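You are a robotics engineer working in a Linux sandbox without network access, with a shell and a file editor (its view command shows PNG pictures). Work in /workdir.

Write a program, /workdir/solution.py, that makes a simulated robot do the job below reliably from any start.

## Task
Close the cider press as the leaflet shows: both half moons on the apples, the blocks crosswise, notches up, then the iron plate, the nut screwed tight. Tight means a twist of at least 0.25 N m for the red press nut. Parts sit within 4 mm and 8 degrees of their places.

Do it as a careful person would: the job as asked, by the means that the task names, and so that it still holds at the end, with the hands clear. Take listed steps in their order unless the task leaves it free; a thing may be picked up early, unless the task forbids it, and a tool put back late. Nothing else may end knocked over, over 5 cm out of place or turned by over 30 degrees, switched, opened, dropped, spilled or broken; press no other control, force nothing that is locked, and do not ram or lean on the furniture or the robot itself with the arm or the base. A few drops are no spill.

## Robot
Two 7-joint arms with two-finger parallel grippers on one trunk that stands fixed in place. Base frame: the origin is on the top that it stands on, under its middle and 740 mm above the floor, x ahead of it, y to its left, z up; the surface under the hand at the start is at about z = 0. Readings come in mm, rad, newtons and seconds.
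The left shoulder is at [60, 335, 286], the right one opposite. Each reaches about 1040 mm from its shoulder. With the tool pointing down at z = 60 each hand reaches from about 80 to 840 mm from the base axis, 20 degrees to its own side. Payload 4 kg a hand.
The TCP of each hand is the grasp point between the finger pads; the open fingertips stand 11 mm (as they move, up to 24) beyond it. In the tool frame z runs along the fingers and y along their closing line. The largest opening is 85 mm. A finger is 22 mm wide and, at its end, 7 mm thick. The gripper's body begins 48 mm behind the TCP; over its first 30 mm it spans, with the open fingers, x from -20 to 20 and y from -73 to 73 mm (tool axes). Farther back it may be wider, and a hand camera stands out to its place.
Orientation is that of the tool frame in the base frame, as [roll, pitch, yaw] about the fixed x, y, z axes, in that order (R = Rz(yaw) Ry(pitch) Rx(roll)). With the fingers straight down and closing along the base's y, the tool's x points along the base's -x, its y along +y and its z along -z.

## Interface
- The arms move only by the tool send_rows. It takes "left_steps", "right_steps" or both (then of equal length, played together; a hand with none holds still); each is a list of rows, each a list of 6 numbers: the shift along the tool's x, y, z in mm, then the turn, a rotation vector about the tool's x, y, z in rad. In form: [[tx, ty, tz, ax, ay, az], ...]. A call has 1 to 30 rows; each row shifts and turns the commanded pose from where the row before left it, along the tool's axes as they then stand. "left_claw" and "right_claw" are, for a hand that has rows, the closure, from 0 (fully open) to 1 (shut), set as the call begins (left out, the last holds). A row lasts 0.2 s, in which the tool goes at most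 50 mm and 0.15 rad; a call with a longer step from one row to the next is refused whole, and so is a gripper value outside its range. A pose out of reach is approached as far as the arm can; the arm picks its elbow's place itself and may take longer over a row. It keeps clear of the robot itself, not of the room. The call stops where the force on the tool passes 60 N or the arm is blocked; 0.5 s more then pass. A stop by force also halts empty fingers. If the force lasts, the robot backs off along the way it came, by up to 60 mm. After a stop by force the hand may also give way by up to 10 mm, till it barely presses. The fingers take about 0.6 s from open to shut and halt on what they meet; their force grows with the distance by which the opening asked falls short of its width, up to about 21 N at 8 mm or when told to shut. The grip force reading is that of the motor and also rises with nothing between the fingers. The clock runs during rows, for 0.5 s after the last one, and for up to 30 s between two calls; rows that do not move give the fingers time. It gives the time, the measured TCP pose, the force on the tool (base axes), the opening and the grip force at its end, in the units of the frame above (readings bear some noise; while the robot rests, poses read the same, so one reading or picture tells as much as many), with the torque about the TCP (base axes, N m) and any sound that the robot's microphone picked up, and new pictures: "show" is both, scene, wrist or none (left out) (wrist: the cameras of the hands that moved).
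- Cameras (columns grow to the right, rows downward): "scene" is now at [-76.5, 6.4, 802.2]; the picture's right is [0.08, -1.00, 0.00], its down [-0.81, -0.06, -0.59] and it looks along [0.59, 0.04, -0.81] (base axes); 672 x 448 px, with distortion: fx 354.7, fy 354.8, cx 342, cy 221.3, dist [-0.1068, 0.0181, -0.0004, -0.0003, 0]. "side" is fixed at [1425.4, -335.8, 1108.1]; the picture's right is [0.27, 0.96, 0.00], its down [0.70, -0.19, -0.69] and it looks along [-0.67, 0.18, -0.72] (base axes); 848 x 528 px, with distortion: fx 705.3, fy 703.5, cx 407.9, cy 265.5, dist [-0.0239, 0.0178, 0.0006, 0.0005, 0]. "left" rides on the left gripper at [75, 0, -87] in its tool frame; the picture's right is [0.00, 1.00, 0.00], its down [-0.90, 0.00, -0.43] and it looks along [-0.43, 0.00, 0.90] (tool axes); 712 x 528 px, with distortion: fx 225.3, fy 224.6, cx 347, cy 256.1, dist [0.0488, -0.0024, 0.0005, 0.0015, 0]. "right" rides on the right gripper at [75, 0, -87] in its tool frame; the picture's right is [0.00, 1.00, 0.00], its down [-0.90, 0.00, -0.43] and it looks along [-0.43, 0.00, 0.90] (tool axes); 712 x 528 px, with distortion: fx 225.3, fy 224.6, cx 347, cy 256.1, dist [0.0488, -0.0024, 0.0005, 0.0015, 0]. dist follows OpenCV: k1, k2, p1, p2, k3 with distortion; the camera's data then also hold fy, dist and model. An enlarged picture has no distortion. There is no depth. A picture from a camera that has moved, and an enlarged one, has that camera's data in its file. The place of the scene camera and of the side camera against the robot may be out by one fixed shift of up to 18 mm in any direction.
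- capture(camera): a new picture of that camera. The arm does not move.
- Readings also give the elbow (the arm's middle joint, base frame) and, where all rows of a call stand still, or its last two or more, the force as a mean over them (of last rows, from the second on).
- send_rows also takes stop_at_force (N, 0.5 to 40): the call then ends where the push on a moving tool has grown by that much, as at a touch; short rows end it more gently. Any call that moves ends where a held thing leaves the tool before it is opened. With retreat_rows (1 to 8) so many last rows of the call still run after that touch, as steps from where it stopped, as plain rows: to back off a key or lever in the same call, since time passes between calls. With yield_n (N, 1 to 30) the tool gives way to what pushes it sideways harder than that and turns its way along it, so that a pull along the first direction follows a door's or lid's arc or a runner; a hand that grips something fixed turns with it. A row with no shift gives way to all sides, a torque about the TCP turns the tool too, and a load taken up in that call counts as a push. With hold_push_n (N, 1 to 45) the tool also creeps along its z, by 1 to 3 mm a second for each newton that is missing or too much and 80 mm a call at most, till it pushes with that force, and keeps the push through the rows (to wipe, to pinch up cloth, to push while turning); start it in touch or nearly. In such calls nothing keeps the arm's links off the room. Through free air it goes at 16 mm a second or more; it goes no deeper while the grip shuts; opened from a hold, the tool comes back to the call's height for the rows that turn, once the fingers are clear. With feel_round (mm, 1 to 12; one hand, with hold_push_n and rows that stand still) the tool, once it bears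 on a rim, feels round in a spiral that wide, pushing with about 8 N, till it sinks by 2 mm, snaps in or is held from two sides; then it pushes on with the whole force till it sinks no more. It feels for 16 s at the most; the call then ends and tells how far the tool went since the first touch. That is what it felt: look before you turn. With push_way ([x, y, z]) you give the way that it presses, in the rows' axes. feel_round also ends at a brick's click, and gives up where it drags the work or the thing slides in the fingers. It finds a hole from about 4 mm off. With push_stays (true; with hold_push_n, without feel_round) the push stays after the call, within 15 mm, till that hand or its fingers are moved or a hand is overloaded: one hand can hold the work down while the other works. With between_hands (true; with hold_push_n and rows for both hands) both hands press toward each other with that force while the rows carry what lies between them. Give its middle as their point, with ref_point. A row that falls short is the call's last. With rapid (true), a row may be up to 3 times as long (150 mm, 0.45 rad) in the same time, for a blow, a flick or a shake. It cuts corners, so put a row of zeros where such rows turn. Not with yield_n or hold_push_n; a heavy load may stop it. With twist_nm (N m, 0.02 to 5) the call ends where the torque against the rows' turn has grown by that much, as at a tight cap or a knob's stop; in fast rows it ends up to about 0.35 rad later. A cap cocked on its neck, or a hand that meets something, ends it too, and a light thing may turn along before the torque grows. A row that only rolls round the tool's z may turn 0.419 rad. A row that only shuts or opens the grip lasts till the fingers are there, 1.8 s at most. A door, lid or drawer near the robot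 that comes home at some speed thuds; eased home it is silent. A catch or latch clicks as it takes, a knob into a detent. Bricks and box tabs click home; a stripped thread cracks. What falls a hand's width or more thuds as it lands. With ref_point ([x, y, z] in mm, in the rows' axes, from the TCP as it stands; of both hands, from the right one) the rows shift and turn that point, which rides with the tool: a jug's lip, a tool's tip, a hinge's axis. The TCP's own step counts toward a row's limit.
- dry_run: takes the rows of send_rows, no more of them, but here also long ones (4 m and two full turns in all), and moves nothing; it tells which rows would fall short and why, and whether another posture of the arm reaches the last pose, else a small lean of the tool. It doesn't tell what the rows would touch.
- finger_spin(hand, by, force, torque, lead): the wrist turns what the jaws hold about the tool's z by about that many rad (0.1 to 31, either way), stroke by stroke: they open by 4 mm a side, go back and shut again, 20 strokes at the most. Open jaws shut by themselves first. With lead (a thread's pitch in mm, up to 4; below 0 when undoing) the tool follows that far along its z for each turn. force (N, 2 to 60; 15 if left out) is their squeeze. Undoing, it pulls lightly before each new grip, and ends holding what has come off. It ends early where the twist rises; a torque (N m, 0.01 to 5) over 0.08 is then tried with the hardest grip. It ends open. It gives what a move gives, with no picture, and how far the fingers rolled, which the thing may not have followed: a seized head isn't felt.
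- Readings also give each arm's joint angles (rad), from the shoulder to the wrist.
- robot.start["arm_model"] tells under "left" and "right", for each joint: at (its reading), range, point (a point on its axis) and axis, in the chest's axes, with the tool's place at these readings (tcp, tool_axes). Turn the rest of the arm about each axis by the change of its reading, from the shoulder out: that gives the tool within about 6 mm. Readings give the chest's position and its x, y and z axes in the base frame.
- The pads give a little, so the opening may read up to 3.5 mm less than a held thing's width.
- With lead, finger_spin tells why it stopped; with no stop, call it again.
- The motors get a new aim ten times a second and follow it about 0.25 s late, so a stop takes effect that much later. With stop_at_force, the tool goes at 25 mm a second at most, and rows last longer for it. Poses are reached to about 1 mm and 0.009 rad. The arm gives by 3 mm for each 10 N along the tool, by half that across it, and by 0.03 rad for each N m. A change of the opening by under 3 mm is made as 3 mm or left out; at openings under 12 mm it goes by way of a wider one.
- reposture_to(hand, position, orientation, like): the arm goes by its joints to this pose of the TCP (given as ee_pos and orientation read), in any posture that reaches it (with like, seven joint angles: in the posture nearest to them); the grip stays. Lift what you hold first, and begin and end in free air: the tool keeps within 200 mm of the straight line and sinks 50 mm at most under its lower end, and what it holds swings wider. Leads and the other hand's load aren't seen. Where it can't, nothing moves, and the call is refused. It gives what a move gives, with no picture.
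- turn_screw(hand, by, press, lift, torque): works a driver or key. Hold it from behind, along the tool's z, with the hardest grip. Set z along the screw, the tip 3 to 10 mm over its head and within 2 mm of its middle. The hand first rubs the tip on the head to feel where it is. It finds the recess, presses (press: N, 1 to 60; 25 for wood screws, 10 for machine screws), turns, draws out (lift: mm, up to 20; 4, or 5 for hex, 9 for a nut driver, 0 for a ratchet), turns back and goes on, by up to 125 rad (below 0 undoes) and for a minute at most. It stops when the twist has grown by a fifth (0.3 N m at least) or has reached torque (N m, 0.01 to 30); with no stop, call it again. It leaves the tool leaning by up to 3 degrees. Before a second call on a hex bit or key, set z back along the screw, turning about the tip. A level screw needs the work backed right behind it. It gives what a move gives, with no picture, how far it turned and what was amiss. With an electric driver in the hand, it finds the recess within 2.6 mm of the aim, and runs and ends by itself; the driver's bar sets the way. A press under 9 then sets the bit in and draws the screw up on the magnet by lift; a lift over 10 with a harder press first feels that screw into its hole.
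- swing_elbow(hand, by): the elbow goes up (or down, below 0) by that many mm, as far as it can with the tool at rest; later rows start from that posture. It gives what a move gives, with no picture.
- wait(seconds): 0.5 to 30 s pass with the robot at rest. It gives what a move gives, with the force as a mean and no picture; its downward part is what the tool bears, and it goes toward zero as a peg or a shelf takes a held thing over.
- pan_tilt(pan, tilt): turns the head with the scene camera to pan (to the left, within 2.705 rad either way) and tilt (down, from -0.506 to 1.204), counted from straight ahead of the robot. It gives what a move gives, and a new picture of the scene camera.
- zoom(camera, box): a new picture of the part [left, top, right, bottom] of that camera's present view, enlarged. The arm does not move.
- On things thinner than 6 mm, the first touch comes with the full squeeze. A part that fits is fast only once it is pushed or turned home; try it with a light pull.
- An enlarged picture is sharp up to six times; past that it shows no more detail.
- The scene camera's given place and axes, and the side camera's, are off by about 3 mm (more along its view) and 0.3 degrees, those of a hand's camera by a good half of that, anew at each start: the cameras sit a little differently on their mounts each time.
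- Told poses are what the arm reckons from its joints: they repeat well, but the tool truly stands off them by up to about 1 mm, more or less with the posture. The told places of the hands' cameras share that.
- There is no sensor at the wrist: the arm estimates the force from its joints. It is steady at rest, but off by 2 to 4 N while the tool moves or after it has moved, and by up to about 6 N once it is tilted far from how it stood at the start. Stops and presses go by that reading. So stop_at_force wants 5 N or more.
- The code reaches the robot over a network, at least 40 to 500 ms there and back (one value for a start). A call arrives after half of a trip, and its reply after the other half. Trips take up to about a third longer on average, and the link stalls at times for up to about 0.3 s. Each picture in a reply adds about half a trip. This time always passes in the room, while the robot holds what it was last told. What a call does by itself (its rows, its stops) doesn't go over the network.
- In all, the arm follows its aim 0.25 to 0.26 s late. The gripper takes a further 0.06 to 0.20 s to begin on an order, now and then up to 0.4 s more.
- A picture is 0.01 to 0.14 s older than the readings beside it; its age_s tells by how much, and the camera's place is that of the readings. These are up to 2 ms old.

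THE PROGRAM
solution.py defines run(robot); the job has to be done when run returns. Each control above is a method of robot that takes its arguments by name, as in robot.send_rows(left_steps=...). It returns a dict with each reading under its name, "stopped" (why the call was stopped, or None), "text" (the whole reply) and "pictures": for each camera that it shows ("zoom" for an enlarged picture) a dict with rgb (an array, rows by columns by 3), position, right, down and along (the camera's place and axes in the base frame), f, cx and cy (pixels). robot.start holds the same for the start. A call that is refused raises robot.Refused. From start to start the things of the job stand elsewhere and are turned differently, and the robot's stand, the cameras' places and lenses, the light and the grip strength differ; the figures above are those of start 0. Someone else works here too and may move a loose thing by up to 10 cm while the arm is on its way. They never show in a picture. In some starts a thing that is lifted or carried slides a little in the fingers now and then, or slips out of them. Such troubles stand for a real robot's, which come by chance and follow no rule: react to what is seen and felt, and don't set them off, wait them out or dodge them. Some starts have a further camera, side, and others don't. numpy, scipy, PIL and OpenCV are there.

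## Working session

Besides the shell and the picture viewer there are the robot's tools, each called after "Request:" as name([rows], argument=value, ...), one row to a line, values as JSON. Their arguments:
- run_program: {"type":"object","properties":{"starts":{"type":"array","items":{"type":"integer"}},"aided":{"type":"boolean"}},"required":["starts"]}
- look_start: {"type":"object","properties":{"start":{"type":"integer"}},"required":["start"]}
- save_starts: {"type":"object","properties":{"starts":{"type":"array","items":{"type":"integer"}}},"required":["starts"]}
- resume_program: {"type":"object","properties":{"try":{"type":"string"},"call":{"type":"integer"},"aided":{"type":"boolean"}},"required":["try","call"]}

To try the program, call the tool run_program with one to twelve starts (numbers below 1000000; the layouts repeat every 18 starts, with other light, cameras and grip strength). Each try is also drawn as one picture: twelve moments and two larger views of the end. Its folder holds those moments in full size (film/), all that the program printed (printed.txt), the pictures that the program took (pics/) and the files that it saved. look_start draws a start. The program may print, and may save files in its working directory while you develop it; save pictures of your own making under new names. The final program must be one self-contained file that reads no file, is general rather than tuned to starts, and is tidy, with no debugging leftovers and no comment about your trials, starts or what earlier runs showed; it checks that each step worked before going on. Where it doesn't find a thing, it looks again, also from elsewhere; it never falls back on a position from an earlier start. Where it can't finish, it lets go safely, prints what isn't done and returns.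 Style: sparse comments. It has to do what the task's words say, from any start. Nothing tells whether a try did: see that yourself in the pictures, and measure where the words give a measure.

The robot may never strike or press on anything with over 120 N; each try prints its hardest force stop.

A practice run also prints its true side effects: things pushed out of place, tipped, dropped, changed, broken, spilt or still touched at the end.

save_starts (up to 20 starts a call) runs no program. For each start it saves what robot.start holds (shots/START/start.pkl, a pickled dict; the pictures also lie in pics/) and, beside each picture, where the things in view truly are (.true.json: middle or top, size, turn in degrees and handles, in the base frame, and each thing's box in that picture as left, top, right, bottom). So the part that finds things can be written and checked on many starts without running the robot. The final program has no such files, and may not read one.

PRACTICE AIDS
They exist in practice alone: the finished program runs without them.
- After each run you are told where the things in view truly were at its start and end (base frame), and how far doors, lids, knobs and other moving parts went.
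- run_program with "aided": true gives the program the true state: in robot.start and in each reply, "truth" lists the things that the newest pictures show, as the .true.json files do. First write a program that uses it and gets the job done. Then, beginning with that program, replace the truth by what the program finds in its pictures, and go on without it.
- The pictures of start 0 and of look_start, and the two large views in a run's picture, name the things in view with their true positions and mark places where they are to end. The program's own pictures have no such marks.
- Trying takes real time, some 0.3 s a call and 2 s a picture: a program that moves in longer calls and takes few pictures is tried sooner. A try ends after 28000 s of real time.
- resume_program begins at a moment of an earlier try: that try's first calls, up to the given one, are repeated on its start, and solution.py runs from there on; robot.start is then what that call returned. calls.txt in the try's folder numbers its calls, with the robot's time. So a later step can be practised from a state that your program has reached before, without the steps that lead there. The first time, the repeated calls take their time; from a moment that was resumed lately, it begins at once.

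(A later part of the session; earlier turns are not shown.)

View /workdir/tmp/a.png

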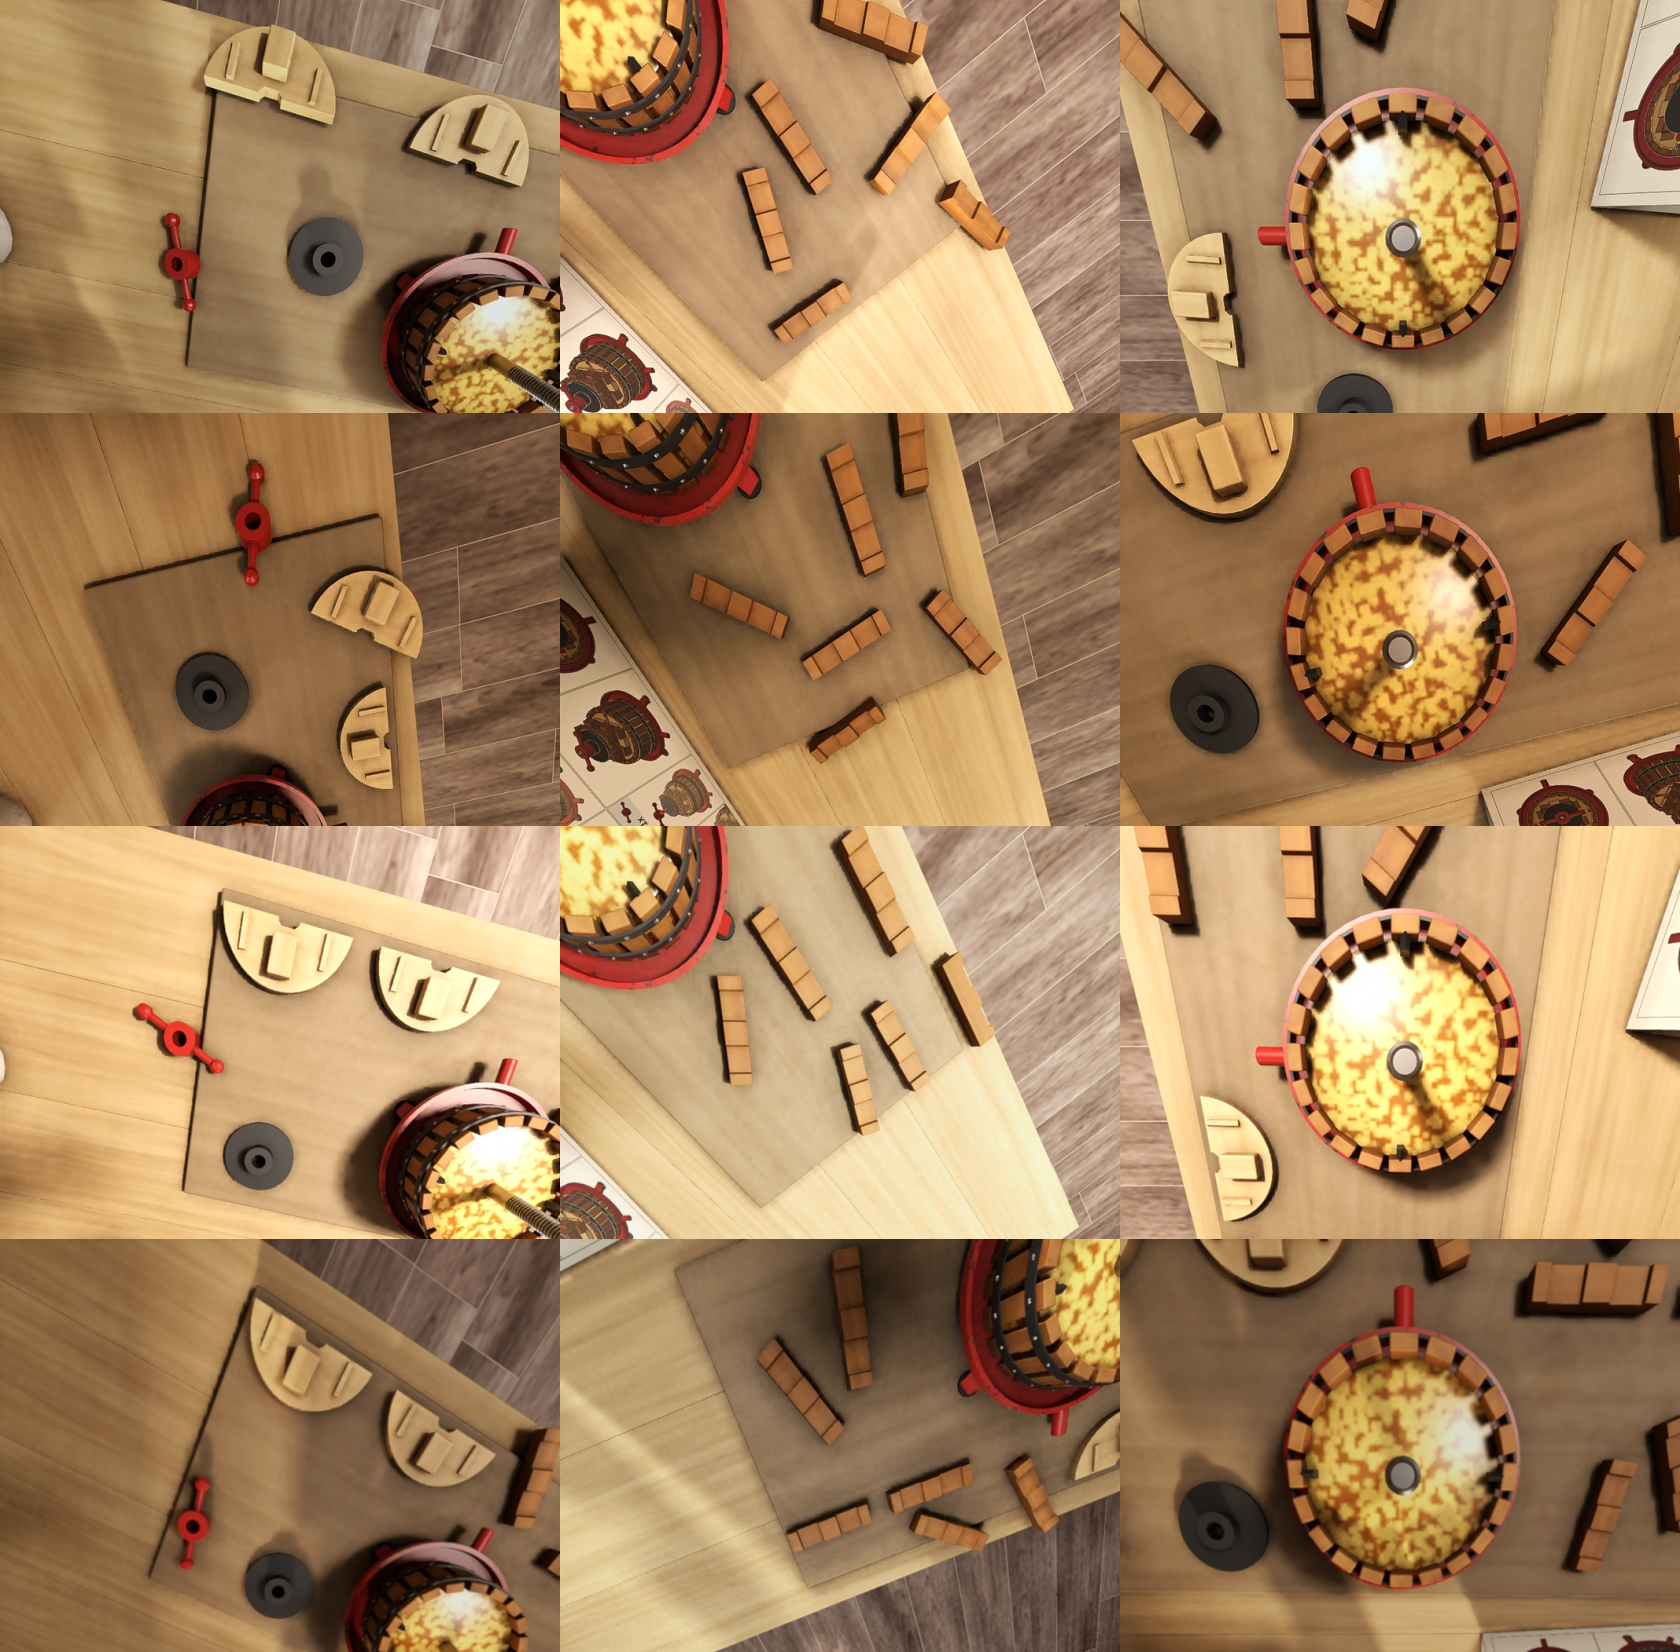

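```bash
cd /workdir && ls -la . src runs && wc -l src/* *.py && cat src/a_base.py src/b_shapes.py
```

```text
.:
total 112
drwxr-xr-x  8 agent agent  4096 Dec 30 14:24 .
drwxr-xr-x 22 root  root   4096 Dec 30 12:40 ..
-rw-r--r--  1 agent agent  2210 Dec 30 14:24 collect.py
-rw-r--r--  1 agent agent   657 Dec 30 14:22 dev.py
-rw-r--r--  1 agent agent  2463 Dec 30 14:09 explib.py
-rw-r--r--  1 agent agent   969 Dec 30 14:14 kin.py
-rw-r--r--  1 agent agent   581 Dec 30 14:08 mont.py
drwxr-xr-x  2 agent agent  4096 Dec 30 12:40 pics
-rw-r--r--  1 agent agent   259 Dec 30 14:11 pk.py
-rw-r--r--  1 agent agent  1240 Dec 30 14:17 rect.py
drwxr-xr-x 15 agent agent  4096 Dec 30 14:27 runs
drwxr-xr-x 20 agent agent  4096 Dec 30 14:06 shots
-rw-r--r--  1 agent agent 34842 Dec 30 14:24 solution.py
drwxr-xr-x  2 agent agent  4096 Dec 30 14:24 src
drwxr-xr-x  3 agent agent  4096 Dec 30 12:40 start0
-rw-r--r--  1 agent agent   809 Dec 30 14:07 t1.py
-rw-r--r--  1 agent agent   872 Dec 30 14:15 t2.py
-rw-r--r--  1 agent agent   761 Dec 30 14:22 t3.py
-rw-r--r--  1 agent agent   800 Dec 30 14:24 t4.py
drwxr-xr-x  2 agent agent  4096 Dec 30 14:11 tmp

runs:
total 60
drwxr-xr-x 15 agent agent 4096 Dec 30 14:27 .
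drwxr-xr-x  8 agent agent 4096 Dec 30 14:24 ..
drwxr-xr-x  4 agent agent 4096 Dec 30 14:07 002_start0
drwxr-xr-x  4 agent agent 4096 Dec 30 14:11 003_start8
drwxr-xr-x  4 agent agent 4096 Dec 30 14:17 004_start8
drwxr-xr-x  4 agent agent 4096 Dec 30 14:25 005_start4
drwxr-xr-x  4 agent agent 4096 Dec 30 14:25 005_start8
drwxr-xr-x  4 agent agent 4096 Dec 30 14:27 006_start0
drwxr-xr-x  4 agent agent 4096 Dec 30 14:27 006_start1
drwxr-xr-x  4 agent agent 4096 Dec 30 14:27 006_start10
drwxr-xr-x  4 agent agent 4096 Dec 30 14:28 006_start12
drwxr-xr-x  4 agent agent 4096 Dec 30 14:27 006_start13
drwxr-xr-x  4 agent agent 4096 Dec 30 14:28 006_start2
drwxr-xr-x  4 agent agent 4096 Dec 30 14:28 006_start5
drwxr-xr-x  4 agent agent 4096 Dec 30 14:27 006_start6

src:
total 48
drwxr-xr-x 2 agent agent  4096 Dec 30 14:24 .
drwxr-xr-x 8 agent agent  4096 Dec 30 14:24 ..
-rw-r--r-- 1 agent agent  5841 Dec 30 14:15 a_base.py
-rw-r--r-- 1 agent agent  8510 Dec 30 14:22 b_shapes.py
-rw-r--r-- 1 agent agent  6618 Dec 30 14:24 c_vision.py
-rw-r--r-- 1 agent agent 11663 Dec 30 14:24 d_motion.py
  156 src/a_base.py
  205 src/b_shapes.py
  132 src/c_vision.py
  256 src/d_motion.py
   36 collect.py
   12 dev.py
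   44 explib.py
   16 kin.py
   13 mont.py
    5 pk.py
   23 rect.py
  785 solution.py
   15 t1.py
   11 t2.py
   10 t3.py
   17 t4.py
 1736 total
"""Close the cider press: half moons, three crossed layers of blocks, iron plate, nut.

Lengths are in mm, poses are 4x4 matrices in the robot's base frame.
"""
import itertools

import cv2
import numpy as np
from scipy.spatial import ConvexHull
from scipy.spatial.transform import Rotation

HANDS = ("left", "right")
UP = np.array([0.0, 0.0, 1.0])


class Trouble(Exception):
    """A step did not work out."""


# ---------------------------------------------------------------- poses

def unit(v):
    v = np.asarray(v, float)
    return v / np.maximum(np.linalg.norm(v, axis=-1, keepdims=True), 1e-9)


def pose(rot=None, at=(0, 0, 0)):
    m = np.eye(4)
    if rot is not None:
        m[:3, :3] = rot
    m[:3, 3] = at
    return m


def shift(x=0.0, y=0.0, z=0.0):
    return pose(at=(x, y, z))


def turn(axis, degrees):
    return pose(Rotation.from_euler(axis, degrees, degrees=True).as_matrix())


def inv(m):
    return pose(m[:3, :3].T, -m[:3, :3].T @ m[:3, 3])


def apply(m, points):
    return np.asarray(points, float) @ m[:3, :3].T + m[:3, 3]


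def rotvec(m):
    return Rotation.from_matrix(m[:3, :3]).as_rotvec()


def nudged(m, step):
    """m shifted by step[:3] and turned about its own origin by step[3:], in the outer axes."""
    return pose(Rotation.from_rotvec(step[3:]).as_matrix() @ m[:3, :3], m[:3, 3] + step[:3])


def apart(a, b):
    """Distance and angle in degrees between two poses."""
    return np.linalg.norm(a[:3, 3] - b[:3, 3]), np.degrees(np.linalg.norm(rotvec(inv(a) @ b)))


def heading(m, axis=0):
    return np.degrees(np.arctan2(m[1, axis], m[0, axis]))


def tilt(m):
    return np.degrees(np.arccos(np.clip(m[2, 2], -1, 1)))


def wrap(degrees, period=360.0):
    return (degrees + period / 2) % period - period / 2


def tool_down(head, lean=0.0):
    """Fingers down, camera side facing `head`, the wrist leaning `lean` degrees that way."""
    return turn("z", head) @ turn("y", lean) @ turn("x", 180)


# ---------------------------------------------------------------- kinematics

class Chain:
    """A seven-joint arm with a shoulder, an elbow and a wrist."""

    def __init__(self, model, chest):
        self.low, self.high = np.array(model["range"]).T
        self.points = apply(chest, model["point"])
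        self.axes = unit(model["axis"]) @ chest[:3, :3].T
        axes = Rotation.from_matrix(np.array(model["tool_axes"]).T).as_matrix()
        self.tool = chest @ pose(axes, model["tcp"])
        self.tool, self.points, self.axes = (v[0] for v in self.forward(-np.array([model["at"]])))
        self.sign = np.sign(self.axes[:, 1] + self.axes[:, 2])
        self.shoulder = self.points[1]
        self.upper, self.fore, self.hand = np.diff([*self.points[[1, 3, 5], 2], self.tool[2, 3]])

    def forward(self, q):
        """Tool poses, joint points and joint axes for rows of joint angles."""
        rot, at = np.tile(np.eye(3), (len(q), 1, 1)), np.zeros((len(q), 3))
        points, axes = [], []
        for j, (point, axis) in enumerate(zip(self.points, self.axes)):
            points.append(rot @ point + at)
            axes.append(rot @ axis)
            rot = rot @ Rotation.from_rotvec(q[:, j, None] * axis).as_matrix()
            at = points[-1] - rot @ point
        out = np.tile(np.eye(4), (len(q), 1, 1))
        out[:, :3, :3], out[:, :3, 3] = rot, at
        return out @ self.tool, np.stack(points, 1), np.stack(axes, 1)

    def follow(self, q, goal, steps=4):
        """Joint angles near q that reach the goal pose, and whether they do."""
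        for _ in range(steps + 1):
            tool, points, axes = self.forward(q)
            spin = Rotation.from_matrix(goal[:3, :3] @ tool[:, :3, :3].transpose(0, 2, 1))
            miss = np.hstack([(goal[:3, 3] - tool[:, :3, 3]) / 300, spin.as_rotvec()])
            there = np.abs(miss).max(1) < 1e-3
            if there.all():
                break
            jac = np.dstack([np.cross(axes, tool[:, None, :3, 3] - points) / 300, axes])
            normal = jac.transpose(0, 2, 1) @ jac + 1e-4 * np.eye(6)
            q = q + np.clip((jac @ np.linalg.solve(normal, miss[..., None]))[..., 0], -0.4, 0.4)
        return q, there

    def slack(self, q):
        """How far the nearest joint is from its end."""
        return np.minimum(q - self.low, self.high - q).min(-1)

    def postures(self, goal, swings=np.radians(np.arange(-80, 81, 10))):
        """Postures with a raised elbow that put the tool at the goal."""
        line = goal[:3, 3] - self.hand * goal[:3, 2] - self.shoulder
        span = np.linalg.norm(line)
        if not 260 < span < self.upper + self.fore - 2:
            return np.zeros((0, 7))
        line = line / span
        along = (span ** 2 + self.upper ** 2 - self.fore ** 2) / (2 * span)
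        top = unit(UP - line * line[2])
        out = np.cos(swings)[:, None] * top + np.sin(swings)[:, None] * np.cross(line, top)
        elbow = along * line + np.sqrt(self.upper ** 2 - along ** 2) * out
        hinge = np.cross(out, line)
        upper, fore = (np.dstack([np.cross(hinge, z), hinge, z])
                       for z in (unit(elbow), unit(span * line - elbow)))
        bend = np.arccos((upper[:, :, 2] * fore[:, :, 2]).sum(1))[:, None]
        wrist = fore.transpose(0, 2, 1) @ goal[:3, :3] @ self.tool[:3, :3].T
        q = np.vstack([np.hstack([a, bend, b]) for a in self.ball(upper) for b in self.ball(wrist)])
        q, there = self.follow(wrap(q * self.sign, 2 * np.pi), goal)
        return q[there & (self.slack(q) > 0)]

    @staticmethod
    def ball(rot):
        """Both sets of z, y, z angles of the rotations."""
        angles = np.c_[np.arctan2(rot[:, 1, 2], rot[:, 0, 2]), np.arccos(np.clip(rot[:, 2, 2], -1, 1)),
                       np.arctan2(rot[:, 2, 1], -rot[:, 2, 0])]
        return angles, angles * (1, -1, 1) + (np.pi, 0, np.pi)


# ---------------------------------------------------------------- shapes

def box(x, y, z):
    return np.array(list(itertools.product(x, y, z)), float)


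def ring(radius, z, x=0.0, count=24):
    a = np.linspace(0, 2 * np.pi, count, endpoint=False)
    return np.c_[x + radius * np.cos(a), radius * np.sin(a), np.full(count, float(z))]


def drum(radius, z0, z1, x=0.0, count=24):
    return np.vstack([ring(radius, z0, x, count), ring(radius, z1, x, count)])


def level(outline, z):
    return np.c_[outline, np.full(len(outline), float(z))]


class Shape:
    """A body made of convex solids, with the edges that a picture can show of it."""

    def __init__(self, spacing=2.5):
        self.spacing = spacing
        self.hulls, self.rods = [], []
        self.points, self.tangents = np.zeros((0, 3)), np.zeros((0, 3))
        self.skin = np.zeros((0, 3))

    def solid(self, corners, grain=7.0):
        hull = ConvexHull(corners)
        planes = np.unique(hull.equations.round(4), axis=0)
        self.hulls.append((planes, corners[hull.vertices]))
        if grain:
            skin = [corners[hull.vertices]]
            for a, b, c in corners[hull.simplices]:
                n = int(max(map(np.linalg.norm, (a - b, b - c, c - a))) / grain) + 1
                i, j = np.triu_indices(n + 1)
                skin.append((np.outer(i, a) + np.outer(j - i, b) + np.outer(n - j, c)) / n)
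            skin = np.vstack(skin)
            first = np.unique((skin / grain).round(), axis=0, return_index=True)[1]
            self.skin = np.vstack([self.skin, corners[hull.vertices], skin[first]])

    def edge(self, line, closed=False):
        line = np.array([*line, line[0]] if closed else line, float)
        for a, b in zip(line, line[1:]):
            n = max(1, int(np.linalg.norm(b - a) / self.spacing))
            self.points = np.vstack([self.points, a + np.outer((np.arange(n) + 0.5) / n, b - a)])
            self.tangents = np.vstack([self.tangents, np.tile(unit(b - a), (n, 1))])

    def circle(self, radius, z, x=0.0):
        rim = ring(radius, z, x, int(2 * np.pi * radius / self.spacing) + 4)
        self.points = np.vstack([self.points, rim])
        self.tangents = np.vstack([self.tangents, unit(np.cross(UP, rim - (x, 0, z)))])

    def prism(self, bottom, top, foot=True, upright=True):
        self.solid(np.vstack([bottom, top]))
        self.edge(top, closed=True)
        if foot:
            self.edge(bottom, closed=True)
        if upright:
            for pair in zip(bottom, top):
                self.edge(pair)

    def rod(self, a, b, radius):
        a, b = np.array(a, float), np.array(b, float)
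        n = int(np.linalg.norm(b - a) / self.spacing)
        self.rods.append((a + np.outer((np.arange(n) + 0.5) / n, b - a), unit(b - a), radius))

    def edges(self, eye):
        """Edge points and their directions, with the outlines of round parts as seen from eye."""
        points, tangents = [self.points], [self.tangents]
        for axis, way, radius in self.rods:
            aside = radius * unit(np.cross(way, eye - axis))
            points += [axis + aside, axis - aside]
            tangents.append(np.tile(way, (2 * len(axis), 1)))
        return np.vstack(points), np.vstack(tangents)

    def hides(self, points, eye, margin=-0.4):
        hidden = np.zeros(len(points), bool)
        for planes, _ in self.hulls:
            near = points @ planes[:, :3].T + planes[:, 3] - margin
            far = planes[:, :3] @ eye + planes[:, 3] - margin
            cross = near / np.where(np.abs(near - far) < 1e-9, 1e-9, near - far)
            enter = np.where(near > 0, np.where(far > 0, 2, cross), 0).max(1)
            leave = np.where((near <= 0) & (far > 0), cross, 1).min(1)
            hidden |= enter < leave
        return hidden


def rectangle(x0, x1, y0, y1):
    return np.array([(x0, y0), (x1, y0), (x1, y1), (x0, y1)], float)


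def block_shape():
    s = Shape()
    half = [(11.7, 12), (13.2, 8), (38.8, 8), (40.3, 12), (52, 12), (52, -12)]
    profile = [(-x, z) for x, z in half[::-1]] + half
    for y in (-12, 12):
        s.edge([(x, y, z) for x, z in profile], closed=True)
    for x, z in profile:
        s.edge([(x, -12, z), (x, 12, z)])
    s.solid(box((-52, 52), (-12, 12), (-12, 8)))
    for x in ((-52, -40.3), (-11.7, 11.7), (40.3, 52)):
        s.solid(box(x, (-12, 12), (0, 12)))
    return s


def moon_shape():
    """Origin under the centre of the arc, the round side toward +y."""
    s = Shape()
    a = np.linspace(np.arcsin(4 / 68), np.pi - np.arcsin(4 / 68), 37)
    arc = 68 * np.c_[np.cos(a), np.sin(a)]
    notch = [(-11.2, 4), (-11.2, 7.2), (-7.3, 11), (7.3, 11), (11.2, 7.2), (11.2, 4)]
    for z in (0, 12):
        s.edge(level([*arc, *notch], z), closed=True)
    for x, y in (arc[0], arc[-1], notch[0], notch[-1]):
        s.edge([(x, y, 0), (x, y, 12)])
    wing = np.array([*arc[arc[:, 0] > 11], (11.2, 4)])
    for outline in (wing, wing * (-1, 1), np.array([*arc[arc[:, 1] > 11], (-66, 11), (66, 11)])):
        s.solid(np.vstack([level(outline, 0), level(outline, 12)]))
    knob = rectangle(-12, 12, 19, 55)
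    s.prism(level(knob, 11.9), level(knob, 30.6))
    for side in (-1, 1):
        s.prism(level(rectangle(39.5, 45.5, 8, 40) * (side, 1), 11.9),
                level(rectangle(41, 45.5, 8, 40) * (side, 1), 17), upright=False)
    return s


def plate_shape():
    s = Shape()
    s.solid(drum(45, 0, 8))
    s.solid(drum(18, 4, 26))
    for radius, z in ((45, 0), (45, 8), (18, 8), (18, 26), (9, 26)):
        s.circle(radius, z)
    s.rod((0, 0, 8), (0, 0, 26), 18)
    return s


def nut_shape():
    s = Shape(2.0)
    s.solid(drum(18, 0, 24))
    for radius, z in ((18, 0), (18, 24), (8.5, 24)):
        s.circle(radius, z)
    s.rod((0, 0, 0), (0, 0, 24), 18)
    for side in (-1, 1):
        s.solid(apply(shift(z=15) @ turn("y", 90 * side), drum(4.3, 10, 45, count=8)))
        s.rod((19 * side, 0, 15), (41 * side, 0, 15), 4.3)
        s.solid(np.vstack([drum(7.8, 11.5, 18.5, 49 * side, 12), drum(3.6, 7, 23, 49 * side, 12)]))
        for radius, z in ((7.8, 11.5), (7.8, 18.5), (3.6, 23)):
            s.circle(radius, z, 49 * side)
    return s


BOARD_TOP, PULP, RIM, SPINDLE_TOP = 12.0, 124.0, 140.0, 257.0
BOARD = rectangle(-345, 345, -215, 125)


def press_shape():
    """Origin on the table under the spindle, the spout toward -y, the guide ribs along x."""
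    s = Shape(4.0)
    for k in range(20):
        stave = [apply(turn("z", 18 * k), level(rectangle(70, 80, -9, 9), z)) for z in (45, RIM)]
        s.prism(*stave, foot=False, upright=False)
    for side in (-1, 1):
        s.solid(box((60 * side, 70 * side), (-3, 3), (PULP, RIM)))
    s.solid(drum(70, 45, PULP))
    s.solid(drum(104, 12, 52))
    s.solid(box((-8, 8), (-132, -90), (25, 48)))
    s.solid(np.vstack([drum(8, PULP, SPINDLE_TOP - 5, count=12), ring(5, SPINDLE_TOP, count=12)]))
    s.rod((0, 0, 150), (0, 0, SPINDLE_TOP - 6), 8)
    s.circle(5, SPINDLE_TOP)
    return s


def fingertip(gap):
    """How far the fingertips stand beyond the TCP."""
    return np.interp(gap, (0, 23, 36, 47, 65, 85), (23.4, 23.1, 22.0, 20.4, 16.8, 11))


def hand_shape(gap):
    s = Shape()
    y, tip = gap / 2, fingertip(gap)
    knuckle, elbow = np.interp(gap, (0, 24, 47, 85), (60, 65, 67, 73)), tip - 100
    for side in (-1, 1):
        mirror = np.array([1, side, 1])
        s.solid(box((-11, 11), (y, y + 6.5), (tip - 38, tip)) * mirror, 4.0)
        s.solid(box((-7, 7), (y + 6, y + 13), (tip - 42, tip - 6.5)) * mirror, 5.0)
        s.solid(np.vstack([box((-17, 17), (y, y + 14), (tip - 38,)),
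                           box((-20, 20), (5, 20), (-85,))]) * mirror)
        s.solid(np.vstack([box((-14, 14), (y + 10, y + 30), (tip - 44,)),
                           box((-14, 14), (knuckle - 25, knuckle), (elbow - 3, elbow + 12))]) * mirror)
    s.solid(np.vstack([box((-16, 16), (-22, 22), (-49,)), box((-16, 16), (-42, 42), (-80, -102))]))
    s.solid(drum(39, -200, -100, count=16), 10.0)
    s.solid(box((-55, -30), (-18, 18), (-121, -83)))
    lens = [(64, -94), (87, -83), (98, -105), (76, -116)]
    for outline, half in ((lens, 14), ([(37, -127), (37, -116), (72, -102), (75, -112)], 8)):
        s.solid(np.array([(x, side * half, z) for x, z in outline for side in (-1, 1)], float))
    s.solid(box((30, 77), (-47, 47), (-169, -138)), 10.0)
    return s


SHAPES = {"moon": moon_shape(), "block": block_shape(), "plate": plate_shape(), "nut": nut_shape(),
          "press": press_shape()}
```

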